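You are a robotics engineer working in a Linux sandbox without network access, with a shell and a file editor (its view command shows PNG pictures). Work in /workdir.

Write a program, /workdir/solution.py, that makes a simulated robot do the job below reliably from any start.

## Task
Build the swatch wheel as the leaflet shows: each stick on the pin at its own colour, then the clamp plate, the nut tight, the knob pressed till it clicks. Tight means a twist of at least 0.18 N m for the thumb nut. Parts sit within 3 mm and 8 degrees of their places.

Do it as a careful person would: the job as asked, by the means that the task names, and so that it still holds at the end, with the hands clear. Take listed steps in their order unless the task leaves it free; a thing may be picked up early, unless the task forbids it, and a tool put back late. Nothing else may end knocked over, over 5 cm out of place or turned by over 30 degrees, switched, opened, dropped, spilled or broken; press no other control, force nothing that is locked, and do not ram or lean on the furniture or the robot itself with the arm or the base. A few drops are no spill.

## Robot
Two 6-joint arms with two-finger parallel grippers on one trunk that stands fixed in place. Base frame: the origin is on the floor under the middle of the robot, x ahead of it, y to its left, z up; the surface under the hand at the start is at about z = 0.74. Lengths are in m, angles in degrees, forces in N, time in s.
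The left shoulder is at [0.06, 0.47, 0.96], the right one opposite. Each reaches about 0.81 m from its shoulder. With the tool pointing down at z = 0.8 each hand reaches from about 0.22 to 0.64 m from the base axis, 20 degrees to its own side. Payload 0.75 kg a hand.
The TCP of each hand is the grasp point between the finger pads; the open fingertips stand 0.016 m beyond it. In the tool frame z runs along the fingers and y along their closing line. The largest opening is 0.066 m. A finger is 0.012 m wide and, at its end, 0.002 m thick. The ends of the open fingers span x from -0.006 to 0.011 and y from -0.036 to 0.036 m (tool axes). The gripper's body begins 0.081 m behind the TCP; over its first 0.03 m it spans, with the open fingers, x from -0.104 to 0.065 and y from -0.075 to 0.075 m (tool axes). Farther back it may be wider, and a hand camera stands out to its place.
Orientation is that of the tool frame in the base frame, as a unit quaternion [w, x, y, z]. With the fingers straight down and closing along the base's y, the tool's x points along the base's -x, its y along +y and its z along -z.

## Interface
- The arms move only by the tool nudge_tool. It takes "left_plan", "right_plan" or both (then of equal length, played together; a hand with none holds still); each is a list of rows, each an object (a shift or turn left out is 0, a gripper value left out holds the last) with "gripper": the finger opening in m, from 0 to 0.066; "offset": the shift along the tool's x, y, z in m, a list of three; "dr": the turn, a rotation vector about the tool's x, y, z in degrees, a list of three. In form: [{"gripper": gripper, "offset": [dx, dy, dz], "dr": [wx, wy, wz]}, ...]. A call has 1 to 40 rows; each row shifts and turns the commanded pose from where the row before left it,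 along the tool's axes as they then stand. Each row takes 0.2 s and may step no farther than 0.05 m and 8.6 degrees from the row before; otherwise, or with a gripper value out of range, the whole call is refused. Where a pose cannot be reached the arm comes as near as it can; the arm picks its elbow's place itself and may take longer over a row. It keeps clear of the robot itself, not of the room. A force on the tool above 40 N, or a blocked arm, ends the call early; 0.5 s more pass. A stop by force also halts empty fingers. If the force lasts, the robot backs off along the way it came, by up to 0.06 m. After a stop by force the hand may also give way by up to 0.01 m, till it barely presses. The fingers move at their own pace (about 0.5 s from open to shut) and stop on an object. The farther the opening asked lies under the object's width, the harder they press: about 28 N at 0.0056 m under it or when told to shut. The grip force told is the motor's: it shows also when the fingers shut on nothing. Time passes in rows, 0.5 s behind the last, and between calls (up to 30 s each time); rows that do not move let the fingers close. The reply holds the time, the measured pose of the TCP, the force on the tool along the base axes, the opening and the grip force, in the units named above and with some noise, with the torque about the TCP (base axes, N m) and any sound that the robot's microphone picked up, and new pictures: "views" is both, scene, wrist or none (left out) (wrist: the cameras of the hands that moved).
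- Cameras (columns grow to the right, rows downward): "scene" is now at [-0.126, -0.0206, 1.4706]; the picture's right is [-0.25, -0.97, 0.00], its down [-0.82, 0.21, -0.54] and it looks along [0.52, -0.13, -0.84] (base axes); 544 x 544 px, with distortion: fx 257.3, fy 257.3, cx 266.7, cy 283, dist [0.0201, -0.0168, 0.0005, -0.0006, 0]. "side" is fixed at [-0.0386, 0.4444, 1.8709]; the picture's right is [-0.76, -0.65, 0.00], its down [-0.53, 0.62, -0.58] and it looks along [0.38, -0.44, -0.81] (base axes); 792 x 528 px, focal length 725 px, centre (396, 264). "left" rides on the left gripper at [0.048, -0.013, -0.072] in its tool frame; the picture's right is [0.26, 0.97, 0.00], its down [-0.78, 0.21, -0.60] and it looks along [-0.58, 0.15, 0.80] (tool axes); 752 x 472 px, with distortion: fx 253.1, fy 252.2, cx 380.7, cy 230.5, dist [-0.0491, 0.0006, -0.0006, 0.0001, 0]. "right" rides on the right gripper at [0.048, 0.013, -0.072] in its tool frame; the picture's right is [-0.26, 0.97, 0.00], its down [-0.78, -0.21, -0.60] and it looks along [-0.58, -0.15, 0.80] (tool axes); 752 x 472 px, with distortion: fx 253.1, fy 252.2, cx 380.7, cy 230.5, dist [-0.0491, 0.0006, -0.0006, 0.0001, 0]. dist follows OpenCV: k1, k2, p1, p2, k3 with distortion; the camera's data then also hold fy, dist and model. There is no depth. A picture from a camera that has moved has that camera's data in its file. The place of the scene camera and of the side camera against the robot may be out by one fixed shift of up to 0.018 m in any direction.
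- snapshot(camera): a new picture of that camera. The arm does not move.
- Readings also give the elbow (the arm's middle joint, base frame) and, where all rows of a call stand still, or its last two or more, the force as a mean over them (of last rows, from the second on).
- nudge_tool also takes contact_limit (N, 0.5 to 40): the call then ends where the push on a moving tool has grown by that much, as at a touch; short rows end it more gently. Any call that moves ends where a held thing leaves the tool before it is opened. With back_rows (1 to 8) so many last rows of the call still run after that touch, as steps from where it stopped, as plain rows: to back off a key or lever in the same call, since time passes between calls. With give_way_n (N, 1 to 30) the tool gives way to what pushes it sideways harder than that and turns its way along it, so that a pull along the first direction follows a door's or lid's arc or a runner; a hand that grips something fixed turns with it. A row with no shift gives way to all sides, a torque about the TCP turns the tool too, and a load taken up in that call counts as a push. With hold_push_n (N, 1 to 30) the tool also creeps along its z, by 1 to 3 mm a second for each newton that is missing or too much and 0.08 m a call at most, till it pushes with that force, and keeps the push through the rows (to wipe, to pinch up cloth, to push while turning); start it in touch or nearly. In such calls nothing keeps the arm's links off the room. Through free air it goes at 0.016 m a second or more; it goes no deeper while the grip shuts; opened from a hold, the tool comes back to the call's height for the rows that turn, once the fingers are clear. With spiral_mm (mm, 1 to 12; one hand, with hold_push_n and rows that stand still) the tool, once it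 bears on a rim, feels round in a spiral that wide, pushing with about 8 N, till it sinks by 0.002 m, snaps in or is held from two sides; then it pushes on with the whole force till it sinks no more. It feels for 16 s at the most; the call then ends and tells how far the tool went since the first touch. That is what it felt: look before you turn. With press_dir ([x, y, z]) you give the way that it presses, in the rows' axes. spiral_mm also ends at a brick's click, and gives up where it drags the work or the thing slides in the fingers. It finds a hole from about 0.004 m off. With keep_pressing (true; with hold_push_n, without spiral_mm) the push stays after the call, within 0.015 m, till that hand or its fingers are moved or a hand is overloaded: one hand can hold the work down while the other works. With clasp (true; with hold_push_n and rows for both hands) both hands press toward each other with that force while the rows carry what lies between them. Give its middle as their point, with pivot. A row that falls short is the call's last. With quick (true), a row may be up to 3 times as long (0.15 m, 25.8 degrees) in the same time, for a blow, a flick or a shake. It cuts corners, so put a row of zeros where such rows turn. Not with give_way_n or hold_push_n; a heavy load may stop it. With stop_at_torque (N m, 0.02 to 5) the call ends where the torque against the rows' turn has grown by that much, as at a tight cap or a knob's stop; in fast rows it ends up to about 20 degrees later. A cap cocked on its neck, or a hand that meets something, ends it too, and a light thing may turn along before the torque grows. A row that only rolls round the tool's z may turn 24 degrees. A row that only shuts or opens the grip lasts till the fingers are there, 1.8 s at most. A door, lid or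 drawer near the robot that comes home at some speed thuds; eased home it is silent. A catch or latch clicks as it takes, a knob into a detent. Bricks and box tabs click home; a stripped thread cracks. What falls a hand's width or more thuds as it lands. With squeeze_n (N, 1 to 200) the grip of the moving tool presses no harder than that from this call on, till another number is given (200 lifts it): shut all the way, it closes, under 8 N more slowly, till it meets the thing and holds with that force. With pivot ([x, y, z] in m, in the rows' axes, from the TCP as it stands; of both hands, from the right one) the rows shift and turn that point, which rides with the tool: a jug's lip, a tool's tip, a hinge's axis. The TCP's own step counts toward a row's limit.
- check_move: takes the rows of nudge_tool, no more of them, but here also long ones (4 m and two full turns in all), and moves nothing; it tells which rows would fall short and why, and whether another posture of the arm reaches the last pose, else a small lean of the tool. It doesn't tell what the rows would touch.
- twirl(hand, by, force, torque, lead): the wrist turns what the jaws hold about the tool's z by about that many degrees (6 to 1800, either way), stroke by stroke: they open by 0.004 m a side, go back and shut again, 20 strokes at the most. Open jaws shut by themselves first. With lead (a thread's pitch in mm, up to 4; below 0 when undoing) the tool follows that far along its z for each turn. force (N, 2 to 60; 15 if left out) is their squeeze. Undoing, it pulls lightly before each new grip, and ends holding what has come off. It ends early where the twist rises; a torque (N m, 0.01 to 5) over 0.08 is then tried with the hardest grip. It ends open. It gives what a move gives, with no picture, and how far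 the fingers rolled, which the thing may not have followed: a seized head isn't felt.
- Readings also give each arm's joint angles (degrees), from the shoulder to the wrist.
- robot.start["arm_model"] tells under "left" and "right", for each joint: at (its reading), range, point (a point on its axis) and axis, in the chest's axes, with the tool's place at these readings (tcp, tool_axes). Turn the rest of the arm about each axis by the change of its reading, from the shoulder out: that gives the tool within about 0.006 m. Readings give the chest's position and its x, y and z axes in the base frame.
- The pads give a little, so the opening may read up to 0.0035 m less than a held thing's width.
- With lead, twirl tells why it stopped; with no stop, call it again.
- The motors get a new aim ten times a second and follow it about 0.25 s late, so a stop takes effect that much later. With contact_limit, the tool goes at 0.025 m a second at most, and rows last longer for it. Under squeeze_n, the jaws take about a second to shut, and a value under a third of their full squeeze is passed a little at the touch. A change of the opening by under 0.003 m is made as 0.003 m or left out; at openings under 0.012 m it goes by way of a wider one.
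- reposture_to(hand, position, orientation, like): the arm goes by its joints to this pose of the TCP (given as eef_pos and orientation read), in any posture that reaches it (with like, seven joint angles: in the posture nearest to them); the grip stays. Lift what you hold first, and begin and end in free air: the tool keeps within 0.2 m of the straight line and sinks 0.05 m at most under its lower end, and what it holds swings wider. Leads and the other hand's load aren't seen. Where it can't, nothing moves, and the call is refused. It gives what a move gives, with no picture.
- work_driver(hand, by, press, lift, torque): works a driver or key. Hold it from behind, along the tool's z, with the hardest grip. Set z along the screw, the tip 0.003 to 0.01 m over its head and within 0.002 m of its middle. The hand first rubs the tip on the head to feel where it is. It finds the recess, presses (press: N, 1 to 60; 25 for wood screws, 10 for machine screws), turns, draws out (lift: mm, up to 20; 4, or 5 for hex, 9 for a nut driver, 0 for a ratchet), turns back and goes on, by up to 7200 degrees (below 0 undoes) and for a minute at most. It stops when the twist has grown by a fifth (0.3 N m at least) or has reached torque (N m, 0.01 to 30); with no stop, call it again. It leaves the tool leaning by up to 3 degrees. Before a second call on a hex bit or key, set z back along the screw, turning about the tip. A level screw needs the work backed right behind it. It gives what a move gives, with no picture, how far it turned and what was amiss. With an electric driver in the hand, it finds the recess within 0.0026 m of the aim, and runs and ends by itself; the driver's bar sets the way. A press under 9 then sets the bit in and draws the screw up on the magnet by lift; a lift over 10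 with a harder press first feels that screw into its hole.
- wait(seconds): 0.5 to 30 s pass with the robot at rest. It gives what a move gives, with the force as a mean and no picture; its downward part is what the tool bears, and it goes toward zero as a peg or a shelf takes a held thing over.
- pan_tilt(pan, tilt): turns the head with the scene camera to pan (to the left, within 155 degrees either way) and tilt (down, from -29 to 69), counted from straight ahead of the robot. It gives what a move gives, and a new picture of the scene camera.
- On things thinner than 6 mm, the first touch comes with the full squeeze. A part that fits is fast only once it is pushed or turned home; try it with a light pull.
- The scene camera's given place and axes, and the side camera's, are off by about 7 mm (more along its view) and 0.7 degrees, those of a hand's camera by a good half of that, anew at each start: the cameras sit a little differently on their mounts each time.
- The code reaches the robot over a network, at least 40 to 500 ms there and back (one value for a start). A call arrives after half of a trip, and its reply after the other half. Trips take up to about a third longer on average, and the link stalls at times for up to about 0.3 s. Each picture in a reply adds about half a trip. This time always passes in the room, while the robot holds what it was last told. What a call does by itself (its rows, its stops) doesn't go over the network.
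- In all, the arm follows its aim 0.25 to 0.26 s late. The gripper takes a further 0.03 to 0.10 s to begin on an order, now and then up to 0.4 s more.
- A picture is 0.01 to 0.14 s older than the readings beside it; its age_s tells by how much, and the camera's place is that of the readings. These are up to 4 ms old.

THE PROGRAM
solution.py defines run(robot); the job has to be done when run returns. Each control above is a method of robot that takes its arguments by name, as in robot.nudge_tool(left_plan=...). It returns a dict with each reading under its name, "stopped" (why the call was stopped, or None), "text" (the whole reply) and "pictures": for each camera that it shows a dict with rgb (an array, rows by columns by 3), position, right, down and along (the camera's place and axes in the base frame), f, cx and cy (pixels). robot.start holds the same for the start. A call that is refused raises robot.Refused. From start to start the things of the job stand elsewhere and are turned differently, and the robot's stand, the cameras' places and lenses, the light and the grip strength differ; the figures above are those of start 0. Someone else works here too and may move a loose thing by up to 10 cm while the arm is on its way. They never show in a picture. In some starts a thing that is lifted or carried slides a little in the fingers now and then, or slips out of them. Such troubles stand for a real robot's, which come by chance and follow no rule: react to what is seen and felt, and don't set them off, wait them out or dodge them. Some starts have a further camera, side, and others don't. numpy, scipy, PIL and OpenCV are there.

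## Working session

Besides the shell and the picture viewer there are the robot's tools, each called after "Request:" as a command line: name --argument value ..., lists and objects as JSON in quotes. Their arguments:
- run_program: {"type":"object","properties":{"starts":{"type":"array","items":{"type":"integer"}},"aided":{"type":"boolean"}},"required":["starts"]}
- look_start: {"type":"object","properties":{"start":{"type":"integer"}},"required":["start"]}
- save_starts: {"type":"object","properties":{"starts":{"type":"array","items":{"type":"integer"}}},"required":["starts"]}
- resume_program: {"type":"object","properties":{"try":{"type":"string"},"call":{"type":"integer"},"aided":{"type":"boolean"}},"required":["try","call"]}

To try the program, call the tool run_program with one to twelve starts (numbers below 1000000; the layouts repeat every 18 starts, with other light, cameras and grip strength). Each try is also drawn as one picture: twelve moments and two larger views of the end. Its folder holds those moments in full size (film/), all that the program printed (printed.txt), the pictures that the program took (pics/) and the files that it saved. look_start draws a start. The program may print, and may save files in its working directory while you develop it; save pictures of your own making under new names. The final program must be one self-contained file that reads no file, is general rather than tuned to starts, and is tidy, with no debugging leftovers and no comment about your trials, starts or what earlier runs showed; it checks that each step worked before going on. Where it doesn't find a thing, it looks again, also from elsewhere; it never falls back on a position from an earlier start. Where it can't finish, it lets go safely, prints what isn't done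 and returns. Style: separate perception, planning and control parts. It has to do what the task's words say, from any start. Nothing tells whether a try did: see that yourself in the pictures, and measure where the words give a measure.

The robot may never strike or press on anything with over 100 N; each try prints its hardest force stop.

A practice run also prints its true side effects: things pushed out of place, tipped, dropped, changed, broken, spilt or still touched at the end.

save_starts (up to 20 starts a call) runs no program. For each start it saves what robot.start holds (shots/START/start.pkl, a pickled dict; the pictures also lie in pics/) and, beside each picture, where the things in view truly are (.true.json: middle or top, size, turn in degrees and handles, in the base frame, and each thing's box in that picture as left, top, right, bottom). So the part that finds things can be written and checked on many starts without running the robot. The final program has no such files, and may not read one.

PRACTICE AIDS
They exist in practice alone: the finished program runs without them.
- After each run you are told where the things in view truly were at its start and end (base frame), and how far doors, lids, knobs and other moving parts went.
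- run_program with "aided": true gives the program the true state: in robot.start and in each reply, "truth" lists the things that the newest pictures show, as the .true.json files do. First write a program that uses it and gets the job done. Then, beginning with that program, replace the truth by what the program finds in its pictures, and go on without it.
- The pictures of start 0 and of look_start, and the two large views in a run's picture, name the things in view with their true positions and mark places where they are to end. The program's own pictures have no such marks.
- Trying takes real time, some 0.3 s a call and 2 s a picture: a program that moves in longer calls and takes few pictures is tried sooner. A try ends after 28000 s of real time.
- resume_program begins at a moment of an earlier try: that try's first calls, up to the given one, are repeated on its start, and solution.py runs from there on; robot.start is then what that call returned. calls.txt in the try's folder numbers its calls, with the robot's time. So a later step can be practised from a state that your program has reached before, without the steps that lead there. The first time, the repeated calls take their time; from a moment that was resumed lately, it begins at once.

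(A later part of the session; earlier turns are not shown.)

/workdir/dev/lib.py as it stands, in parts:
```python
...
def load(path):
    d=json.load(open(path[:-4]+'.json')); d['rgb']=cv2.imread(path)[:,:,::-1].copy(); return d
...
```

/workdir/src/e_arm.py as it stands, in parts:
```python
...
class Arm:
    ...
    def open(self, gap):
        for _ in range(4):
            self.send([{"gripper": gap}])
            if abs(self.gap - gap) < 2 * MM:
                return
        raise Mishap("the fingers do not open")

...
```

```bash
cd /workdir && cat src/e_arm.py dev/e5.py dev/hook.py dev/mk.sh dev/lib.py
```

```text
# ======================================================================================
# Control: one arm with its hand and camera
# ======================================================================================

class Mishap(Exception):
    """A step went wrong in a way that another attempt may mend."""


class Arm:
    """Moves are given as true tool poses.

    The joints stick within a dead band, so each command leads its goal by what the joints
    have lately trailed in that direction. The readings are turned against the truth by a
    few degrees; that skew is measured from what the camera sees.
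    """

    TRAIL = np.array([[-0.15, -1.8, -0.4, -0.35, -0.6, -0.45], [0.2, 0.35, 0.7, 0.35, 0.1, 0.15]])
    RUN_UP = np.array([0.6, 0.9, 1.3, 0.9, -1.6, 1.2])

    def __init__(self, robot, side):
        self.robot, self.side = robot, side
        self.kin = Kinematics(robot.start, side)
        self.skew, self.gain = np.zeros(3), 1.0
        self._read(robot.start)
        self._restart()
        self.mount = inverse(self.reading) @ camera_pose(robot.start["pictures"][side])

    # ---- Readings

    def _read(self, reply):
        self.reading = quaternion_pose(reply[self.side + "_eef_pos"], reply[self.side + "_orientation"])
        angles = np.array(reply[self.side + "_joint angles"])[self.kin.JOINTS]
        q = self.kin.solve(self.reading, angles)
        self.q = q if q is not None and np.abs(q - angles).max() < 3 else angles
        self.gap = reply[self.side + "_finger_gap"]
        self.squeeze = reply[self.side + "_grasp_force"]

    def _restart(self):
        self.aim, self.trail = self.reading, self.TRAIL.copy()

    def _skew_at(self, position):
        return rot([0, 0, self.kin.bearing(position)]) @ self.skew

    @property
    def pose(self):
        return displaced(self.reading, 0, self._skew_at(self.reading[:3, 3]))

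    def as_read(self, t):
        return displaced(t, 0, -self._skew_at(t[:3, 3]))

    def correct_skew(self, rotation):
        """Takes in that the tool is truly turned further by this rotation vector."""
        self.skew += rot([0, 0, -self.kin.bearing(self.reading[:3, 3])]) @ rotation

    def room(self, t):
        return self.kin.room(self.as_read(t))

    def call(self, name, **arguments):
        try:
            reply = getattr(self.robot, name)(**arguments)
        except self.robot.Refused as refusal:
            raise Mishap(f"{name} was refused: {refusal}")
        if self.side + "_eef_pos" in reply:
            self._read(reply)
        if reply["stopped"] or "out of reach" in reply["text"]:
            self._restart()
        return reply

    def picture(self):
        return self.call("snapshot", camera=self.side)["pictures"][self.side]

    def look(self):
        t = self.pose
        view = View(self.picture(), t @ self.mount, self.gain)
        return view.behind(*(apply(t, solid) for solid in finger_solids(self.gap)))

    # ---- Moves

    def _joints_for(self, t):
        q = self.kin.posture(self.as_read(t))
        if q is None or (q < self.kin.range[:, 0]).any() or (q > self.kin.range[:, 1]).any():
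            raise Mishap("a place is out of reach")
        return q

    def _line(self, start, end, step):
        """Postures that take the tool straight from one posture to another."""
        a, b = self.kin.forward(start), self.kin.forward(end)
        rolled = self.kin.forward(np.r_[end[:5], start[5]])
        swing = abs(end[5] - start[5]) + norm(difference(rolled, a)[1])
        count = int(np.ceil(max(norm(b[:3, 3] - a[:3, 3]) / step, swing / 8.0, 1)))
        path = []
        for share in np.arange(1, count) / count:
            q = start + share * (end - start)
            straight = self.kin.solve(pose(self.kin.forward(q)[:3, :3], a[:3, 3] + share * (b - a)[:3, 3]), q)
            path.append(q if straight is None else straight)
        return path + [end]

    def _rows(self, commands):
        rows = []
        for command in commands:
            move, rotation = difference(command, self.aim)
            count = int(np.ceil(max(norm(move) / 0.049, norm(rotation) / 8.5, 1)))
            for _ in range(count):
                before, self.aim = self.aim, displaced(self.aim, move / count, rotation / count)
                step = inverse(before) @ self.aim
                rows.append({"offset": step[:3, 3].tolist(), "dr": rotvec(step).tolist()})
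        return rows

    def send(self, rows, **options):
        for first in range(0, len(rows), 40):
            reply = self.call("nudge_tool", **{self.side + "_plan": rows[first:first + 40]}, **options)
            if reply["stopped"]:
                raise Mishap(reply["stopped"])
        return reply

    def _drive(self, path, gap=None, free=True):
        """Runs through postures; where a joint turns about, its slack is taken up first."""
        q, joints = self.q, np.arange(6)
        commanded = self.kin.solve(self.aim, q)
        lead = self.trail.mean(0) if commanded is None else commanded - q
        rising, run, commands = np.zeros(6, int), np.zeros(6), []
        for goal in path:
            step = goal - q
            moving = np.abs(step) > 0.03
            run = np.where(moving & (rising != (step > 0)), 0, run) + np.abs(step)
            rising = np.where(moving, step > 0, rising)
            needed = np.where(moving, self.trail[rising, joints], lead)
            if not commands and np.abs(needed - lead).max() > 0.5:
                commands.append(q + lead + 0.85 * (needed - lead))
            q, lead = goal, needed
            commands.append(q + lead)
        limits = self.kin.range + [0.05, -0.05]
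        rows = self._rows([self.kin.forward(np.clip(c, limits[:, 0], limits[:, 1])) for c in commands])
        if gap is not None:
            rows[0]["gripper"] = gap
        reply = self.send(rows + [{}])
        if free:
            lesson = np.clip(q - self.q, -1, 1) * (run > 0.5)
            self.trail[rising, joints] += 0.6 * lesson
        return reply

    def _path(self, targets, step):
        path = [self.q]
        for target in targets:
            path += self._line(path[-1], self._joints_for(target), step)
        return path[1:]

    def move(self, *targets, step=0.04, gap=None, free=True):
        """Goes straight from target to target; free says that nothing is touched or dragged."""
        return self._drive(self._path(targets, step), gap, free)

    def relax(self):
        """Takes the strain off the joints, where the tool stands."""
        self.send(self._rows([self.kin.forward(self.q + self.trail.mean(0))]))

    def swing(self, target):
        """Goes by the joints through free air; this also makes the commanded pose known exactly."""
        q = self._joints_for(target)
        command = self.kin.forward(q + self.trail[(q > self.q).astype(int), np.arange(6)])
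        x, y, z, w = Rotation.from_matrix(command[:3, :3]).as_quat()
        reply = self.call("reposture_to", hand=self.side, position=command[:3, 3].tolist(), orientation=[w, x, y, z],
                          like=np.insert(q, 2, 0.0).tolist())
        if reply["stopped"]:
            raise Mishap(reply["stopped"])
        self.aim = command

    def arrive(self, target, via=(), gap=None, step=0.04):
        """Comes to a pose with each joint from its own fixed side, which makes the end repeatable."""
        goal = self._joints_for(target)
        start = goal - self.RUN_UP
        start[5] = np.clip(start[5], *self.kin.range[5])
        path = self._path(via, step)
        path += self._line(path[-1] if path else self.q, start - 0.2 * self.RUN_UP * [1, 1, 1, 1, 1, 0], step)
        return self._drive(path + [start, start + 0.4 * self.RUN_UP, start + 0.75 * self.RUN_UP, goal], gap)

    def miss(self, target, point=(0, 0, 0)):
        """How far a point of the tool is from where it would be at the target."""
        return apply(self.pose, point) - apply(target, point)

    def settle(self, target, within, point=(0, 0, 0), tries=5, **options):
        """Arrives again and again, till a point of the tool is that near its place sideways."""
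        for _ in range(tries):
            self.arrive(target, **options)
            options = {}
            miss = self.miss(target, point)
            if norm(miss[:2]) < within and abs(miss[2]) < within + MM:
                break

    # ---- Fingers

    def open(self, gap):
        for _ in range(4):
            self.send([{"gripper": gap}])
            if abs(self.gap - gap) < 2 * MM:
                return
        raise Mishap("the fingers do not open")

    def close(self, force):
        self.send([{"gripper": 0.0}], squeeze_n=force)
        for _ in range(4):
            before = self.gap
            if self.squeeze > 0.5 * min(force, 20):
                return
            self.send([{}])


def run(robot):
    T={}
    def truth(r):
        for t in r.get('truth',[]): T[t['name']]=t
    truth(robot.start)
    A={h:Arm(robot,h) for h in('left','right')}
    for h,sg in(('left',1),('right',-1)):
        a=A[h]; a.swing(fingers_down([0.33,0.33*sg,0.86],90*sg)); a.swing(a.pose)
        p=a.picture(); m=true_mount(p,a.mount,a.gap); print('mount',None if m is None else (m-a.mount)[:3,3]*1e3)
        if m is not None: a.mount=m
        a.gain=white_balance(p,a.pose@a.mount); print(a.gain)
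    R,L=A['right'],A['left']
    def see(a,w,placed=(),level=True,**kw):
        v=a.look(); f=find_wheel(v,w,placed,**kw); truth(LOG[-1]['r']); print('wheel',showfit(f),'truth',T['swatch wheel base']['centre'],T['swatch wheel base']['yaw'],T['swatch wheel base']['tilt'])
        if f is None: return w
        LOG[-1]['wheel']=f.pose
        if level:
            rel=inverse(a.pose)@f.pose; a.correct_skew(rotvec(righting(f.pose[:3,2]))); w=a.pose@rel
            return flat(w[:3,3],heading(w[:3,0]))
        return f.pose
    c=T['swatch wheel base']['centre']; w=flat([c[0],c[1],HUB_HEIGHT],0)
    def post(a,w,yaw=None):
        b=a.kin.bearing(w[:3,3])+180
        for lean in range(0,-56,-4):
            g=fingers_down(w[:3,3]+UP*0.020,b,lean)@shift(-0.005)
            if a.room(g)>5 and a.room(raised(g,0.045))>5: return g,lean
    g,lean=post(R,w); print('lean',lean)
    R.swing(raised(g,0.11)@shift(0,0,-0.05)); w=see(R,w,span=0.13,swing=180)
    g,lean=post(R,w); R.arrive(raised(g,0.045)); w=see(R,w)
    g,lean=post(R,w); print('lean',lean); R.settle(raised(g,0.045),2*MM,gap=0.03); R.move(g); w=see(R,w); R.close(200)
    rel=inverse(w)@R.pose; goal=flat([0.41,-0.02,w[2,3]],heading(w[:3,0])+10)
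    R.move(raised(R.pose,-0.015),raised(goal@rel,-0.03),step=0.012,free=False); w=see(R,R.pose@inverse(rel),level=False); R.relax()
    R.open(0.03); R.move(raised(R.pose,0.05),gap=0.066); w=see(R,flat(w[:3,3],heading(w[:3,0])))
    g,lean=post(R,w); print('lean',lean); R.settle(raised(g,0.045),2*MM,gap=0.03); w=see(R,w); g,lean=post(R,w); R.move(g); R.close(200)
    rel=inverse(w)@R.pose; goal=flat([0.315,-0.03,w[2,3]],heading(w[:3,0])-10)
    R.move(raised(R.pose,-0.01),raised(goal@rel,-0.02),step=0.012,free=False); w=see(R,R.pose@inverse(rel),level=False); R.relax()
    R.open(0.03); R.move(raised(R.pose,0.05),gap=0.066); w=see(R,flat(w[:3,3],heading(w[:3,0])))
    for k,dz,r in((100,.08,.055),(220,.08,.055),(20,.08,.055)):
        g=fingers_down(w[:3,3]-polar(r,k)+UP*(dz+.02),k); R.swing(g); print(R.miss(g)*1e3); R.arrive(g); print(R.miss(g)*1e3); R.arrive(g); print(R.miss(g)*1e3)
    # one stick
    R.swing(fingers_down([0.47,-0.3,0.9],-10)); v=R.look(); S={}
    for col in COLOURS:
        f=find_stick(v,col,np.array([0.53,-0.28,RAILS]),0.15); print(col,showfit(f))
        if f: S[col]=f.pose
    GR=shift(0.023,0,-0.010)@turn(y=180)@shift(-0.004,0,-0.016)
    for col in('red','brown'):
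        s=flat(S[col][:3,3],heading(S[col][:3,0])); g=s@GR
        if R.room(g)<0:
            for d in(3,-3,6,-6,9,-9):
                g=s@shift(0.023)@turn(z=d)@shift(-0.023)@GR
                if R.room(g)>0: break
        R.arrive(raised(g,0.04),gap=0.066); f=find_stick(R.look(),col,s[:3,3],0.03); print(col,showfit(f))
        g=flat(f.pose[:3,3],heading(f.pose[:3,0]))@inverse(s)@g
        R.settle(raised(g,0.025),1.5*MM,gap=0.028); R.move(raised(g,-0.005),step=0.008,free=False); print('miss',R.miss(g)*1e3); R.close(200)
        hold=inverse(GR); v=R.look(); f=fit_outline(v,v.white,12,stick_outline,R.pose@hold,[.004,.001,.001,1,2,1]); print('held',show(inverse(R.pose)@f.pose@turn(y=180)),showfit(f))
        R.move(raised(R.pose,0.03),step=0.01); v=R.look(); f=fit_outline(v,v.white,12,stick_outline,R.pose@hold,[.004,.001,.001,1,2,1]); hold=inverse(R.pose)@f.pose; print('held',show(hold@turn(y=180)),showfit(f))
        tgt=lambda h: raised(w@seat(col),h)@inverse(hold)
        print('room',R.room(tgt(0.01)))
        up=raised(R.pose,0.86-R.pose[2,3]); R.move(up); R.swing(raised(tgt(0),0.86-tgt(0)[2,3])); R.arrive(tgt(0.025))
        for h in(0.011,0.010):
            v=R.look(); f=fit_outline(v,v.white,8,stick_outline,R.pose@hold,[.004,.001,.001,1,2,1],(3,2,2)); print('held',show(inverse(R.pose)@f.pose@turn(y=180)),showfit(f))
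            f=find_wheel(v.behind(*stick_solid(R.pose@hold)),w,['red'] if col!='red' else []); print('wheel',showfit(f)); LOG[-1]['wheel']=f.pose
            rel=inverse(R.pose)@f.pose; R.correct_skew(rotvec(righting(f.pose[:3,2]))); w=R.pose@rel
            R.settle(tgt(h),0.7*MM,hold[:3,3]); print('miss',R.miss(tgt(h),hold[:3,3])*1e3)
        for h in(0.010,0.005,0.002):
            if h<0.01: R.move(tgt(h),free=False)
            v=R.look(); f=find_wheel(v.behind(*stick_solid(R.pose@hold)),w,['red'] if col!='red' else []); LOG[-1]['wheel']=f.pose
            print('miss',R.miss(tgt(h),hold[:3,3])*1e3,'seen',show(inverse(f.pose@seat(col))@R.pose@hold))
        R.open(0.021); R.look(); R.move(raised(R.pose,0.035),step=0.01); R.open(0.066); see(R,w,[col],level=False); print([ (t['centre'],t['yaw'],t['tilt']) for t in LOG[-1]['r']['truth'] if t['name']=='swatch stick' and t['centre'][2]>0.77])
        R.move(raised(R.pose,0.03)); R.swing(fingers_down([0.47,-0.3,0.86],-10))
    # close looks at the round parts
    for a,names in((R,('thumb nut','gem knob')),(L,('clamp plate',))):
        for n in names:
            c=np.array(T[n]['centre']); b=a.kin.bearing(c)+180
            for dz,back,yaw in((0.06,0.0,0),(0.035,0.0,0),(0.03,0.04,0),(0.04,0,70)):
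                for lean in range(0,-50,-4):
                    g=pose(rot(polar(-lean,b-90))@fingers_down(c,b+yaw)[:3,:3],c+UP*dz+polar(back,b))
                    if a.room(g)>0: break
                a.move(g,gap=0.066); a.look()
        a.move(fingers_down([0.36,0.35*(1 if a is L else -1),0.9],180))


# ---- development hooks
import pickle
np.set_printoptions(precision=4, suppress=True, linewidth=200)
LOG=[]
_call=Arm.call
def _logged(self,name,**kw):
    r=_call(self,name,**kw)
    keep={k:v for k,v in r.items() if k!='pictures'}
    LOG.append(dict(n=len(LOG)+1,name=name,side=self.side,kw=kw,r=keep,pose=self.pose,reading=self.reading,mount=self.mount,gain=self.gain,gap=self.gap,skew=self.skew.copy(),q=self.q))
    if name!='snapshot':
        qa=self.kin.solve(self.aim,self.q); h=self.side
        extra=[l for l in r['text'].split('\n') if not l.startswith(('clock','left_','right_','chest','head pan','left joints','right joints','truth'))]
        print('  [%d %.0f] %s %s'%(len(LOG),r['clock'],h[0],name if name!='nudge_tool' else len(kw.get(h+'_plan',[]))),np.round(self.pose[:3,3]*1e3,1),'e',None if qa is None else np.round(qa-self.q,1),'q',np.round(self.q).astype(int),'F',r[h+'_force'],'g %.1f %.0f'%(self.gap*1e3,self.squeeze),*extra)
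    else: print('  [%d] picture'%len(LOG))
    return r
Arm.call=_logged
def show(t): return '%s tilt(%.1f %.1f) yaw %.1f'%(np.round(t[:3,3]*1e3,1),*np.degrees(t[:2,2]),heading(t[:3,0]))
def showfit(f): return None if f is None else '%s s%.2f n%d d%s'%(show(f.pose),f.support,f.count,np.round(f.doubt*[1e3,1e3,1e3,1,1,1],1))
_run=run
def run(robot):
    try: _run(robot)
    finally: pickle.dump(LOG,open('log.pkl','wb'))
#!/bin/bash
# mk.sh [experiment]: development build with hooks
cd /workdir; cat src/[a-e]*.py $(ls src/[f-z]*.py 2>/dev/null) $1 dev/hook.py > solution.py; python3 -c "import ast;ast.parse(open('solution.py').read())"
import glob,json,pickle,time,sys,os
for _f in sorted(glob.glob('/workdir/src/[a-d]*.py')): exec(compile(open(_f).read(),_f,'exec'))
np.set_printoptions(precision=4, suppress=True, linewidth=170)
def load(path):
    d=json.load(open(path[:-4]+'.json')); d['rgb']=cv2.imread(path)[:,:,::-1].copy(); return d
def shot(i): return pickle.load(open(f'/workdir/shots/{i}/start.pkl','rb'))
def tool_of(r,h): return quaternion_pose(r[h+'_eef_pos'],r[h+'_orientation'])
def draw(view,items,box=None,sc=3):
    im=np.clip(view.rgb,0,255).astype(np.uint8); im=cv2.resize(im,None,fx=sc,fy=sc,interpolation=cv2.INTER_CUBIC)
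    for pts,col in items:
        for u in view.project(np.asarray(pts)): 
            if abs(u).max()<5000: cv2.circle(im,tuple(int(round(v*16)) for v in (u+0.5)*sc-0.5),int(10*sc**.5),col,-1,cv2.LINE_AA,4)
    if box is not None: im=im[max(0,box[1]*sc):box[3]*sc,max(0,box[0]*sc):box[2]*sc]
    return im
def save(name,ims,cols=1):
    H=max(i.shape[0] for i in ims);W=max(i.shape[1] for i in ims)
    ims=[cv2.copyMakeBorder(np.clip(i,0,255).astype(np.uint8),0,H-i.shape[0],0,W-i.shape[1],0) for i in ims]
    while len(ims)%cols: ims.append(np.zeros_like(ims[0]))
    cv2.imwrite(name,np.vstack([np.hstack(ims[i:i+cols]) for i in range(0,len(ims),cols)])[:,:,::-1])
def show(t): return '%s tilt(%.1f %.1f) yaw %.1f'%(np.round(t[:3,3]*1e3,1),*np.degrees(t[:2,2]),heading(t[:3,0]))
```

```bash
cd /workdir && ls runs/009_start4 runs/009_start4/pics | head -80; cat runs/009_start4/printed.txt | cut -c1-230 | head -130
```

```text
runs/009_start4:
calls.txt
film
film.png
log.pkl
pics
printed.txt
solution.py

runs/009_start4/pics:
000_left.json
000_left.png
000_right.json
000_right.png
000_scene.json
000_scene.png
000_side.json
000_side.png
003_left.json
003_left.png
007_right.json
007_right.png
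009_right.json
009_right.png
012_right.json
012_right.png
021_right.json
021_right.png
025_right.json
025_right.png
029_right.json
029_right.png
034_right.json
034_right.png
039_right.json
039_right.png
044_right.json
044_right.png
058_right.json
058_right.png
061_right.json
061_right.png
066_right.json
066_right.png
068_right.json
068_right.png
073_right.json
073_right.png
077_right.json
077_right.png
082_right.json
082_right.png
084_right.json
084_right.png
086_right.json
086_right.png
088_right.json
088_right.png
092_right.json
092_right.png
097_right.json
097_right.png
102_right.json
102_right.png
104_right.json
104_right.png
109_right.json
109_right.png
116_right.json
116_right.png
118_right.json
118_right.png
121_right.json
121_right.png
123_right.json
123_right.png
125_right.json
125_right.png
128_right.json
128_right.png
  [1 2] l reposture_to [327.8 332.  858.6] e [ 25.2  17.3 -55.7   0.3  38.8 115.4] q [ 27   3 128   0  49 -63] F [8.0, -4.4, -2.4] g 65.9 0
  [2 3] l reposture_to [323.8 332.9 856.8] e [-0.3 -1.5 -0.5 -0.1 -0.3 -0.2] q [ 28   3 129   0  49 -63] F [7.6, -3.5, -4.0] g 65.9 0
  [3] picture
mount [ 3.5123 -1.056  -7.0399]
[0.8713 0.8684 0.8557]
  [4 6] r reposture_to [ 327.5 -330.4  858.4] e [ 22.5   2.4 -49.7  -0.3  47.8 112.4] q [ 27   3 128   0  49 -63] F [6.7, 4.6, -2.8] g 65.9 0
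  [5 7] r reposture_to [ 325.  -332.4  854.5] e [-0.2 -2.  -0.5  0.4  0.3 -0.4] q [ 27   4 129   0  48 -63] F [1.3, 0.4, 4.1] g 65.9 0
  [6] picture
mount [-0.105   1.2163 -0.7749]
[0.906  0.92   0.9097]
lean -32
  [7 10] r reposture_to [551.2 -29.8 946.6] e [-14.1 -42.5  83.7  -0.5  -9.9 -62.4] q [42 46 45  0 58  0] F [-14.4, -12.8, -3.2] g 65.9 0
  [8] picture
wheel [569.8 -13.9 783.3] tilt(0.2 0.2) yaw 2.3 s0.96 n176 d[0.3 0.2 0.4 0.4 0.3 0.2] truth [0.57, -0.015, 0.784] -88.0 0
  [9 13] r 9 [569.7 -12.1 834. ] e [ 0.1 -0.8  0.1  0.4 -0.5  0.1] q [42 60 40  0 50  0] F [4.4, 3.1, 2.4] g 65.9 0
  [10] picture
wheel [570.9 -14.6 784.2] tilt(-0.1 -0.1) yaw 2.2 s0.91 n215 d[0.1 0.1 0.1 0.1 0.1 0.1] truth [0.57, -0.015, 0.784] -88.0 0
lean -32
  [11 15] r 8 [571.5 -13.5 839.6] e [ 0.1 -0.9 -0.4  0.4 -0.1  0. ] q [42 59 41  0 49  0] F [6.9, 5.7, 2.0] g 30.1 0
  [12 17] r 7 [572.1 -11.2 845.3] e [ 0.1 -1.2 -0.  -0.1 -0.3  0.2] q [42 59 40  1 49  0] F [2.5, 2.5, 1.5] g 30.1 0
  [13 19] r 7 [573.8 -12.5 846.2] e [ 0.  -1.7  0.4  0.4 -0.5 -0.1] q [42 59 40  0 50  0] F [8.9, 7.4, 0.6] g 30.1 0
  [14 21] r 7 [573.9 -12.6 846.4] e [ 0.1 -2.   0.4  0.1 -0.5  0.3] q [42 59 40  0 50  0] F [10.1, 8.8, 0.6] g 30.1 0
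  [15 23] r 7 [573.7 -12.3 846.6] e [ 0.1 -2.4  0.7  0.3 -0.7 -0.1] q [42 59 40  0 50  0] F [9.6, 8.4, 0.2] g 30.1 0
  [16 24] r 2 [575.4  -8.9 821.4] e [-0.1 -1.   0.8  0.4 -0.9 -0.7] q [42 61 42  0 44  0] F [-0.1, 0.5, 3.1] g 30.1 0
  [17] picture
wheel [570.6 -14.8 783.6] tilt(-0.0 -0.0) yaw 2.2 s0.89 n182 d[0.1 0.1 0.1 0.1 0.1 0.1] truth [0.57, -0.015, 0.784] -88.0 0
  [18 26] r 1 [576.2  -9.3 821.1] e [-0.  -1.   0.7  0.5 -0.5 -0.6] q [42 61 42  0 44  0] F [5.4, 3.0, 5.8] g 2.6 33
  [19 30] r 18 [445.  -23.1 818.4] e [2.9 0.4 1.2 0.9 0.2 0.4] q [50 38 89 -3 16  1] F [17.6, 0.9, 10.0] g 3.4 32
  [20] picture
wheel None truth [0.442, -0.027, 0.789] -73.0 6
  [21 31] r 1 [436.1 -20.5 813.3] e [-0.9 -1.8 -0.2  0.2 -0.7 -0.7] q [50 38 90 -3 16  2] F [-3.8, -2.4, -6.0] g 3.0 33
  [22 32] r 1 [441.8 -24.6 813.9] e [-0.2 -1.8 -0.3  0.5 -0.3 -0.3] q [50 38 90 -3 16  2] F [-1.9, -1.0, -0.5] g 30.1 0
  [23 33] r 3 [440.8 -27.3 854.3] e [-0.2 -2.6 -0.5  0.4 -0.1 -0.5] q [50 34 89 -3 23  1] F [0.0, -0.6, -6.1] g 65.9 0
  [24] picture
wheel [434.8 -27.7 783.5] tilt(-0.1 0.2) yaw 20.7 s0.89 n169 d[0.1 0.1 0.2 0.2 0.1 0.1] truth [0.435, -0.028, 0.784] -69.0 0
lean 0
  [25 36] r 11 [438.5 -21.8 854.6] e [ 0.  -0.7  0.3  0.3 -0.2  0.1] q [50 57 36  0 86  0] F [2.3, 1.8, 2.9] g 30.1 0
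  [26 38] r 7 [439.5 -23.8 851.8] e [ 0.2 -0.7  0.5  0.4 -0.4  0.1] q [50 58 35  0 87  0] F [3.0, 3.0, 2.8] g 30.1 0
  [27 40] r 7 [437.3 -23.8 849.9] e [ 0.1 -0.6  0.4  0.2 -0.5 -0.1] q [50 58 36  0 87  0] F [0.2, -0.8, 2.5] g 30.1 0
  [28] picture
wheel [433.9 -26.7 782.9] tilt(0.3 -0.3) yaw 21.1 s0.97 n249 d[0.1 0.1 0.1 0.2 0.2 0. ] truth [0.435, -0.028, 0.784] -69.0 0
  [29 42] r 3 [437.8 -23.3 805.8] e [-0.1 -0.3  0.1  0.  -0.4 -0.1] q [50 60 40  1 80 -1] F [1.9, 2.5, 3.6] g 30.1 0
  [30 43] r 1 [437.8 -23.2 805.3] e [-0.1 -0.2 -0.1  0.1 -0.2 -0.1] q [50 60 40  0 80 -1] F [3.4, 4.0, 4.7] g 5.1 33
  [31 46] r 12 [348.2 -33.9 800.9] e [ 2.6 -0.9  0.8  2.2  0.1  0.2] q [57 43 75 -2 60 19] F [21.0, 7.1, 5.5] g 5.4 33
  [32] picture
wheel [350.9 -32.1 784.6] tilt(-1.4 -0.1) yaw -1.8 s0.98 n175 d[0.1 0.1 0.1 0.1 0.2 0. ] truth [0.35, -0.032, 0.786] -92.0 1
  [33 47] r 1 [335.6 -29.2 799.8] e [-1.1 -1.2 -0.7 -1.2 -0.2 -0.1] q [58 43 75 -1 60 19] F [-9.9, -6.5, -1.6] g 5.1 33
  [34 48] r 1 [346.  -34.9 800.3] e [-0.1 -1.2 -0.6 -0.2 -0.1  0. ] q [57 43 75 -2 60 19] F [-3.6, -5.3, -0.3] g 30.1 0
  [35 49] r 4 [344.  -36.5 846.3] e [-0.1 -2.4 -1.1 -0.   0.4 -0.4] q [57 38 74 -1 66 18] F [0.0, -0.6, -5.7] g 65.9 0
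  [36] picture
wheel [341.1 -28.7 783.3] tilt(0.1 -0.1) yaw -0.3 s0.98 n285 d[0.1 0.1 0.1 0.2 0.1 0. ] truth [0.341, -0.029, 0.784] -90.0 0
  [37 52] r reposture_to [349.4 -84.6 880.8] e [   4.2    5.3   -7.7   -1.7   -3.5 -114.2] q [ 53  31  80   1  70 132] F [7.0, 8.9, -2.4] g 65.9 0
[-1.347  -1.6008 -2.4317]
  [38 54] r 7 [350.5 -82.9 883.5] e [ 0.2 -0.3 -0.   0.  -0.2  0.4] q [ 53  30  80   1  69 132] F [-0.4, -1.1, 1.4] g 65.9 0
[-0.247   0.0992  0.2683]
  [39 56] r 7 [351.  -83.6 883.2] e [ 0.1 -0.3 -0.1  0.4 -0.1  0.3] q [ 53  30  80   0  69 133] F [1.8, 0.0, 3.7] g 65.9 0
[ 0.253  -0.6008 -0.0317]
  [40 58] r reposture_to [382.    7.2 882.2] e [ -2.7 -23.2  41.7  -0.  -19.  117.4] q [56 53 38  1 88 15] F [-11.3, -16.7, -2.1] g 65.9 0
[-1.3288  0.6815 -1.0317]
  [41 60] r 7 [382.7   7.5 879.5] e [ 0.  -0.8  0.3  0.3 -0.2  0.1] q [56 54 37  0 89 16] F [4.2, 3.7, 3.3] g 65.9 0
[-0.6288  0.9815 -3.7317]
  [42 62] r 7 [381.7   5.2 877.9] e [ 0.1 -0.5 -1.2  0.2  0.6  0.3] q [56 53 39  1 88 15] F [5.0, 7.1, 2.6] g 65.9 0
[-1.6288 -1.3185 -5.3317]
  [43 65] r reposture_to [291.2 -48.  884.2] e [ -5.5  23.  -42.8   0.7  19.2 154.7] q [  61   30   81    0   69 -139] F [6.7, 12.4, -0.4] g 65.9 0
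[ 1.6867 -0.3541  0.9683]
  [44 67] r 7 [289.6 -46.8 887.8] e [ 0.1 -0.1 -0.3  0.1  0.1  0.4] q [  61   29   81    1   69 -139] F [0.9, 2.2, 3.0] g 65.9 0
[0.0867 0.8459 4.5683]
  [45 69] r 7 [289.5 -46.6 884.8] e [ 0.  -0.3  0.1  0.2 -0.2  0. ] q [  61   30   81    0   70 -139] F [1.1, 1.1, 3.8] g 65.9 0
[-0.0133  1.0459  1.5683]
  [46 70] r reposture_to [ 470.1 -300.1  900.7] e [ 39.1   7.8 -10.2   0.    2.3   9.8] q [  22   22   91    1   67 -148] F [11.8, 5.8, -0.5] g 65.9 0
  [47] picture
red [ 548.1 -254.7  756.8] tilt(-0.1 0.2) yaw -179.0 s1.00 n70 d[0.2 0.4 1.1 1.4 1.4 0.5]
orange None
yellow [ 548.7 -179.8  750.3] tilt(-0.5 1.3) yaw -179.2 s0.94 n66 d[0.6 2.3 3.3 1.4 1.4 1. ]
green None
teal [ 548.5 -325.1  754.8] tilt(0.0 0.0) yaw -179.3 s1.00 n38 d[0.3 0.2 3.  1.5 1.5 0.4]
blue None
purple [ 547.7 -219.7  757.2] tilt(-0.1 0.7) yaw -179.0 s0.97 n68 d[0.2 0.6 1.2 1.4 1.4 0.8]
pink None
brown [ 548.4 -290.   756.7] tilt(-0.0 0.0) yaw -179.2 s1.00 n64 d[0.2 0.2 1.2 1.5 1.4 0.3]
black None
  [48 76] r 9 [ 520.4 -256.7  802.6] e [ 0.1  0.1 -0.8  0.3  0.5  0.2] q [  25   42   77    0   61 -157] F [2.4, 0.3, 2.4] g 65.9 0
  [49] picture
red [ 546.5 -255.5  756.3] tilt(0.4 -0.1) yaw -179.4 s0.96 n67 d[0.2 0.2 1.  1.5 1.  0.2]
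  [50 78] r 7 [ 520.7 -256.2  787.6] e [ 0.2 -0.3 -0.1  0.1  0.   0.4] q [  25   43   77    1   60 -156] F [2.8, 0.7, 3.2] g 28.0 0
  [51 80] r 5 [ 520.4 -254.6  762.2] e [ 0.   0.3 -0.1 -0.2 -0.3  0.1] q [  25   46   77    0   57 -156] F [-0.6, -0.2, 10.8] g 27.8 0
miss [ 0.8724  1.2339 -0.1491]
  [52 81] r 1 [ 520.8 -253.3  762.4] e [-0.1  0.3 -0.1 -0.2 -0.1  0.1] q [  25   46   77    0   57 -156] F [-1.8, 0.4, 9.8] g 8.6 33
  [53] picture
held [25.8  0.1  5.4] tilt(-0.1 -0.1) yaw 0.1 [ 546.6 -253.1  757.2] tilt(-0.4 -0.2) yaw -179.4 s0.85 n29 d[0.2 0.1 0.6 1.  1.8 0.6]
  [54 83] r 6 [ 521.6 -253.8  790.7] e [-0.  -2.7 -0.5 -0.   0.   0.1] q [  25   43   76    0   60 -156] F [0.5, 0.4, -5.6] g 8.6 33
  [55] picture
held [25.9  0.   5.4] tilt(-0.4 -0.1) yaw -0.1 [ 547.5 -253.5  785.5] tilt(0.0 0.1) yaw -179.1 s0.59 n20 d[0.2 0.2 0.7 1.  1.9 0.6]
room 17.61530716265164
  [56 84] r 3 [ 519.8 -254.8  860.9] e [-0.  -1.9 -1.9 -0.1  0.7  0.2] q [  25   36   74    0   69 -156] F [-0.1, -0.1, -6.0] g 8.6 33
  [57 88] r reposture_to [398.6 -27.1 861.1] e [-27.3 -13.9  20.3  -0.8 -10.2 152. ] q [52 48 52  1 80 52] F [-3.0, -4.0, 2.0] g 8.6 33
  [58 90] r 7 [397.8 -31.1 810.6] e [ 0.1 -0.4 -0.3  0.3 -0.3  0.2] q [52 51 56  1 74 52] F [1.9, 1.1, 2.5] g 8.6 33
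  [59] picture
held [25.7 -0.   5.5] tilt(-0.4 -0.2) yaw 0.1 [372.  -31.  805.4] tilt(0.3 0.8) yaw -0.4 s0.88 n30 d[0.2 0.1 0.6 1.  1.8 0.6]
wheel [340.7 -28.3 783.4] tilt(-0.2 -0.2) yaw -0.3 s1.00 n128 d[0.1 0.1 0.1 0.2 0.2 0.1]
  [60 92] r 7 [398.  -27.3 800.5] e [ 0.  -0.4 -0.   0.2 -0.2  0.2] q [52 52 57  1 71 52] F [1.7, 1.7, 4.0] g 8.6 33
  [61 94] r 7 [398.4 -29.4 798.9] e [ 0.1 -0.4 -0.3  0.1 -0.1  0.2] q [52 52 57  1 71 52] F [1.5, 2.6, 2.8] g 8.6 33
miss [-0.115  -0.5988 -0.8057]
  [62] picture
held [25.7 -0.   5.6] tilt(-0.6 -0.1) yaw 0.2 [372.6 -29.2 793.5] tilt(-0.1 0.1) yaw -0.6 s0.85 n29 d[0.2 0.1 0.6 1.  1.8 0.6]
wheel [340.6 -28.3 783.3] tilt(-0.1 0.1) yaw -0.3 s0.99 n129 d[0.1 0.1 0.1 0.1 0.2 0.1]
  [63 96] r 7 [399.2 -28.1 800. ] e [ 0.1 -0.3 -0.2  0.1 -0.   0.2] q [52 52 57  1 71 52] F [1.9, 1.4, 2.8] g 8.6 33
  [64 98] r 7 [398.5 -26.8 798.4] e [-0.  -0.7  0.4  0.3 -0.3  0.2] q [52 53 56  1 71 52] F [1.3, 1.1, 3.0] g 8.6 33
  [65 100] r 7 [398.8 -28.7 798.8] e [ 0.  -0.8  0.7  0.3 -0.7  0.1] q [52 52 56  1 72 52] F [0.8, -0.3, 3.2] g 8.6 33
miss [ 0.3084 -0.0151  0.2471]
  [66] picture
miss [ 0.3084 -0.0151  0.2471] seen [ 0.3  0.2 10. ] tilt(0.2 0.3) yaw -0.1
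  [67 102] r 3 [398.1 -29.  793.3] e [-0.  -0.5  0.1  0.4 -0.2 -0.4] q [52 52 57  1 70 52] F [0.0, 0.3, 3.7] g 8.6 33
  [68] picture
miss [-0.3712 -0.3979 -0.356 ] seen [-0.3 -0.4  4.4] tilt(0.2 -0.1) yaw 0.3
  [69 103] r 3 [402.1 -24.2 796.5] e [-0.1 -0.5 -0.6  0.  -0.3  0.3] q [52 53 56  1 70 52] F [-9.5, -11.1, 1.1] g 8.6 33
  [70] picture
miss [3.6731 4.6132 5.6404] seen [3.3 4.2 7.7] tilt(-0.3 -1.1) yaw -0.6
  [71 105] r 1 [402.2 -24.2 795.4] e [-0.1 -0.5 -0.8  0.1 -0.   0.1] q [52 53 56  1 70 52] F [7.1, 7.4, -0.1] g 20.6 0
  [72] picture
  [73 107] r 6 [402.7 -23.4 827.5] e [-0.1 -2.8 -0.8 -0.   0.2  0.2] q [52 51 54  1 74 52] F [-0.1, -0.9, -5.6] g 20.6 0
  [74 108] r 1 [402.7 -23.  830.3] e [-0.1 -2.7 -0.6 -0.1 -0.1  0.2] q [52 51 54  1 75 52] F [-2.7, -2.6, -3.3] g 65.9 0
  [75] picture
wheel [340.8 -28.4 783.4] tilt(-0.1 -0.1) yaw 0.2 s0.98 n161 d[0.1 0.1 0.2 0.2 0.3 0.1] truth [0.342, -0.029, 0.784] -90.0 0
[]
  [76 109] r 2 [403.  -22.  858.2] e [-0.1 -3.  -0.6 -0.2  0.2  0.3] q [52 49 51  1 79 52] F [-1.3, -0.8, -4.6] g 65.9 0
  [77 113] r reposture_to [ 470.2 -300.3  862.2] e [ 29.6  21.3 -43.7   1.   18.5 200.3] q [  23   25   94    0   60 -148] F [10.8, 5.2, -2.0] g 65.9 0
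  [78 115] r 8 [ 522.  -290.4  803.6] e [ 0.1 -0.4  0.3  0.2 -0.1  0.1] q [  21   39   81    0   59 -160] F [3.3, 1.5, 4.1] g 65.9 0
  [79] picture
brown [ 548.4 -296.6  755.8] tilt(0.4 -0.2) yaw -178.9 s0.99 n69 d[0.2 0.1 1.1 1.5 1.  0.2]
```

View /workdir/start0/pics/000_scene.png

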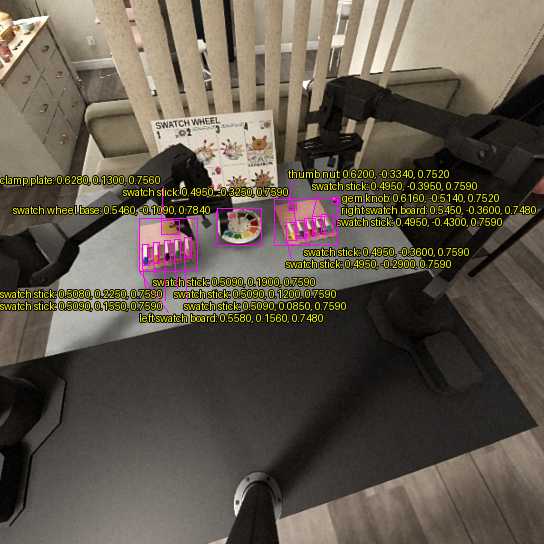

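View /workdir/start0/pics/000_right.png

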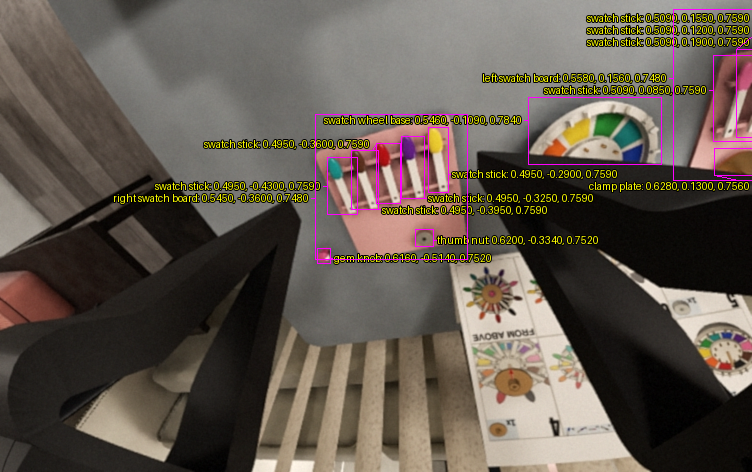

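```bash
cd /workdir && cat runs/009_start4/printed.txt | cut -c1-200 | sed -n 130,185p; cat > dev/v1.py <<'E'
import pickle,sys
L=pickle.load(open(sys.argv[1]+'/log.pkl','rb'))
last={}
for e in L:
    for t in e['r'].get('truth',[]):
        if t['name'] in sys.argv[2:]:
            k=(t['centre'],t['yaw'],t['tilt'])
            if last.get(t['name'])!=k: print(e['n'],t['name'],k); last[t['name']]=k
E
python3 dev/v1.py runs/009_start4 'right swatch board' 'thumb nut'; python3 -c "
import json
for t in json.load(open('/workdir/shots/4/pics/000_scene.true.json')) if False else []: print(t)
"; ls shots/4 shots/4/pics; grep -n 'r 1[0-9] ' runs/008_start4/printed.txt | cut -c1-200
```

```text
brown [ 548.4 -296.6  755.8] tilt(0.4 -0.2) yaw -178.9 s0.99 n69 d[0.2 0.1 1.1 1.5 1.  0.2]
  [80 117] r 7 [ 521.2 -298.5  786.7] e [ 0.2 -0.4  0.1  0.1 -0.2  0.4] q [  20   41   82    0   57 -161] F [2.8, 0.7, 2.7] g 28.0 0
  [81 119] r 5 [ 524.2 -296.   762.5] e [ 0.1 -0.  -0.3  0.2 -0.7  0.1] q [  20   44   82    0   54 -161] F [-8.4, -3.6, 7.8] g 27.8 0
miss [2.7693 1.1026 0.668 ]
  [82 120] r 1 [ 525.6 -295.2  762.3] e [ 0.1 -0.2 -0.1  0.2 -0.5  0.2] q [  20   44   82    0   54 -161] F [-3.8, -0.9, 6.9] g 8.8 33
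  [83] picture
held [26.  -0.2  5.8] tilt(0.1 -0.0) yaw -0.1 [ 551.6 -294.5  756.8] tilt(-0.7 -0.2) yaw -178.8 s0.74 n25 d[0.2 0.1 0.6 1.  1.8 0.6]
  [84 122] r 6 [ 526.9 -294.4  794.3] e [ 0.1 -2.9 -0.3  0.1 -0.2  0.3] q [  20   40   81    0   58 -161] F [-1.0, -0.2, -5.7] g 8.8 33
  [85] picture
held [26.   0.1  5.7] tilt(0.2 -0.0) yaw -0.3 [ 553.  -293.9  788.9] tilt(-0.9 -0.3) yaw -178.5 s0.38 n13 d[0.2 0.1 0.9 1.  2.  0.7]
room 11.520428628946057
  [86 123] r 3 [ 528.  -293.8  863.1] e [ 0.2 -2.4 -0.9 -0.1  0.3  0.4] q [  20   34   78    1   67 -161] F [-0.2, 0.2, -5.6] g 8.8 33
  [87 126] r reposture_to [359.5  26.6 860.1] e [ -38.3  -23.6   37.9    0.5  -18.6 -148.2] q [ 59  55  39   0  85 -12] F [-10.7, -17.2, -2.8] g 8.8 33
  [88 128] r 7 [358.   25.8 809.1] e [ 0.1 -1.   0.3  0.1 -0.3  0. ] q [ 59  58  44   0  79 -12] F [3.2, 4.1, 2.2] g 8.8 33
  [89] picture
held [26.2 -0.   5.7] tilt(0.3 0.0) yaw -0.3 [349.5   1.  803.6] tilt(0.4 0.5) yaw 71.3 s0.32 n11 d[0.3 0.2 0.8 1.  1.9 0.9]
wheel [341.4 -28.7 783.4] tilt(0.1 -0.1) yaw 0.2 s0.89 n111 d[0.1 0.1 0.2 0.2 0.2 0.1]
  [90 130] r 7 [359.8  26.6 802.4] e [ 0.1 -0.6  0.3  0.2 -0.4  0.3] q [ 59  58  44   0  77 -13] F [2.0, 3.7, 2.5] g 8.8 33
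  [91 132] r 7 [359.1  25.1 798.3] e [ 0.2 -0.6 -0.2  0.2 -0.1  0.2] q [ 59  58  45   1  77 -13] F [0.7, -0.5, 2.9] g 8.8 33
  [92 134] r 7 [358.5  26.2 799.6] e [ 0.  -0.4 -0.7  0.4  0.2 -0. ] q [ 59  58  45   0  77 -13] F [3.1, 4.6, 2.6] g 8.8 33
  [93 136] r 7 [358.8  27.  803.6] e [-0.  -0.3 -0.2  0.4 -0.4 -0. ] q [ 59  58  44   0  78 -13] F [-0.4, -0.3, 3.3] g 8.8 33
  [94 138] r 7 [359.8  26.4 799.9] e [ 0.  -0.2 -0.5  0.4  0.1  0.3] q [ 59  58  45   0  77 -13] F [-0.6, -2.4, 3.0] g 8.8 33
miss [ 0.3936 -0.0622 -0.3673]
  [95] picture
held [26.2  0.1  4.9] tilt(0.2 0.0) yaw -0.2 [351.6   1.6 794.9] tilt(-0.1 -0.1) yaw 72.2 s0.59 n20 d[0.2 0.1 0.6 1.  1.9 0.6]
wheel [341.6 -28.5 783.5] tilt(-0.1 -0.1) yaw 0.3 s0.89 n109 d[0.1 0.1 0.1 0.2 0.2 0.1]
  [96 141] r 7 [359.9  26.9 799.6] e [ 0.1 -0.4 -0.1  0.2 -0.3  0.2] q [ 59  59  44   1  77 -13] F [1.9, 3.0, 3.3] g 8.8 33
miss [0.3528 0.2892 0.2285]
  [97] picture
miss [0.3528 0.2892 0.2285] seen [ 0.5 -0.2 10.1] tilt(-0.0 -0.1) yaw 0.0
  [98 142] r 3 [360.2  27.  795.8] e [ 0.2 -0.4  0.1 -0.5 -0.4  0.2] q [ 59  59  44   1  76 -13] F [2.1, 2.5, 2.7] g 8.8 33
  [99] picture
miss [0.6622 0.396  1.3864] seen [ 0.7 -0.6  6.5] tilt(-0.0 -0.1) yaw 0.1
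  [100 143] r 2 [360.2  26.6 794.1] e [ 0.1 -0.2  0.  -0.4 -0.5  0.2] q [ 59  59  45   0  76 -13] F [-1.6, -0.7, 6.5] g 8.8 33
  [101] picture
miss [ 0.6689 -0.0134  2.7168] seen [ 0.5 -0.5  4.8] tilt(-0.0 -0.0) yaw 0.1
  [102 145] r 1 [360.4  26.9 794.1] e [ 0.2 -0.3  0.2 -0.5 -0.5  0.3] q [ 59  59  45   1  76 -13] F [3.9, 7.1, 0.2] g 20.8 0
  [103] picture
  [104 147] r 6 [360.1  26.5 825.8] e [ 0.  -3.  -0.7  0.   0.1  0.2] q [ 59  57  42   0  81 -13] F [-0.6, -1.9, -5.8] g 20.8 0
  [105 148] r 1 [360.3  26.9 828.8] e [ 0.  -2.8 -0.5 -0.  -0.1  0.2] q [ 59  57  42   0  81 -13] F [-0.9, -1.7, -4.6] g 65.9 0
  [106] picture
wheel [341.9 -28.8 783.6] tilt(0.2 -0.0) yaw 0.3 s0.93 n147 d[0.1 0.1 0.2 0.2 0.3 0.1] truth [0.342, -0.029, 0.784] -90.0 0
[([0.363, 0.038, 0.786], 73.0, 0)]
  [107 149] r 2 [360.   26.2 859.1] e [ 0.  -2.8 -0.9  0.   0.   0.2] q [ 59  55  39   0  86 -13] F [-1.2, -0.7, -4.8] g 65.9 0
  [108 152] r reposture_to [ 472.1 -298.7  865.2] e [ 36.6  27.8 -55.5  -0.7  24.9 135.2] q [  22   25   94    1   61 -148] F [11.0, 5.0, -1.2] g 65.9 0
Traceback (most recent call last):
  File "solution.py", line 869, in run
    try: _run(robot)
         ~~~~^^^^^^^
  File "solution.py", line 845, in run
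    a.move(g,gap=0.066); a.look()
    ~~~~~~^^^^^^^^^^^^^
1 thumb nut ([0.62, -0.188, 0.752], -152.0, 0)
1 right swatch board ([0.557, -0.256, 0.748], -89.0, 0)
51 thumb nut ([0.622, -0.187, 0.752], -152.0, 0)
51 right swatch board ([0.558, -0.255, 0.748], -89.0, 0)
52 thumb nut ([0.621, -0.193, 0.752], -151.0, 0)
52 right swatch board ([0.559, -0.262, 0.748], -89.0, 0)
54 right swatch board ([0.559, -0.263, 0.748], -89.0, 0)
81 thumb nut ([0.624, -0.191, 0.752], -151.0, 0)
81 right swatch board ([0.562, -0.261, 0.748], -88.0, 0)
82 thumb nut ([0.624, -0.193, 0.752], -150.0, 0)
82 right swatch board ([0.562, -0.263, 0.748], -88.0, 0)
shots/4:
pics
start.pkl

shots/4/pics:
000_left.json
000_left.png
000_left.true.json
000_right.json
000_right.png
000_right.true.json
000_scene.json
000_scene.png
000_scene.true.json
000_side.json
000_side.png
000_side.true.json
5:  [3 9] r 19 [ 328.6 -328.7  859.8] e [-0.3  0.5  0.4 -0.4 -0.3 -0.4] q [ 28   3 128   0  49 -63] F [1.1, 1.1, 3.7] g 65.9 0
10:  [5 13] r 14 [564.8 -17.5 938.2] e [ 0.2 -0.5  1.2 -0.  -0.9  0.3] q [42 63 14  0 76  0] F [-5.7, -5.1, -0.6] g 65.9 0
25:  [16 31] r 16 [423.8 -23.9 826.6] e [ 1.2 -1.4  0.8  0.5  0.   0.4] q [51 37 87 -1 27  1] F [13.5, 8.8, -1.8] g 3.4 34
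34:  [22 38] r 10 [428.6 -26.2 863. ] e [ 0.1  0.2  0.7  0.3 -0.3  0.4] q [50 53 43  0 83  0] F [2.6, 2.6, 4.0] g 30.1 0
41:  [28 48] r 12 [328.7 -31.  811.4] e [ 1.  -2.2  1.   0.9 -0.5 -0.1] q [59 42 74 -1 64 19] F [13.1, 11.7, -3.5] g 5.1 32
51:  [35 57] r 19 [334.2 -88.8 843.1] e [ 0.1  0.3  0.4  0.2 -0.1  0.2] q [ 54  31  88   1  61 133] F [1.3, 2.3, 3.3] g 65.9 0
54:  [37 61] r 15 [375.1 -53.3 843.9] e [ 0.   0.5  0.4  0.2 -0.1  0. ] q [53 41 70  1 69 72] F [1.6, 2.5, 4.1] g 65.9 0
57:  [39 64] r 14 [367.3   0.3 842.2] e [ 0.2 -0.2  1.5  0.  -0.9  0.2] q [57 51 51  1 78 16] F [0.0, -1.5, 2.8] g 65.9 0
60:  [41 68] r 14 [314.7  18.6 842.9] e [ 0.1  0.1  0.9  0.3 -0.6  0.3] q [ 62  47  57   0  75 -38] F [2.3, 2.0, 2.8] g 65.9 0
63:  [43 72] r 14 [271.4 -17.2 842.4] e [ 0.1  0.2  0.7  0.4 -0.6  0.1] q [ 65  37  78   1  66 -95] F [-0.6, -0.8, 2.4] g 65.9 0
66:  [45 75] r 12 [273.2 -54.8 844.1] e [ 0.2  0.3  0.7  0.5 -0.6  0.3] q [  63   30   88    1   61 -138] F [0.8, 0.6, 2.3] g 65.9 0
```

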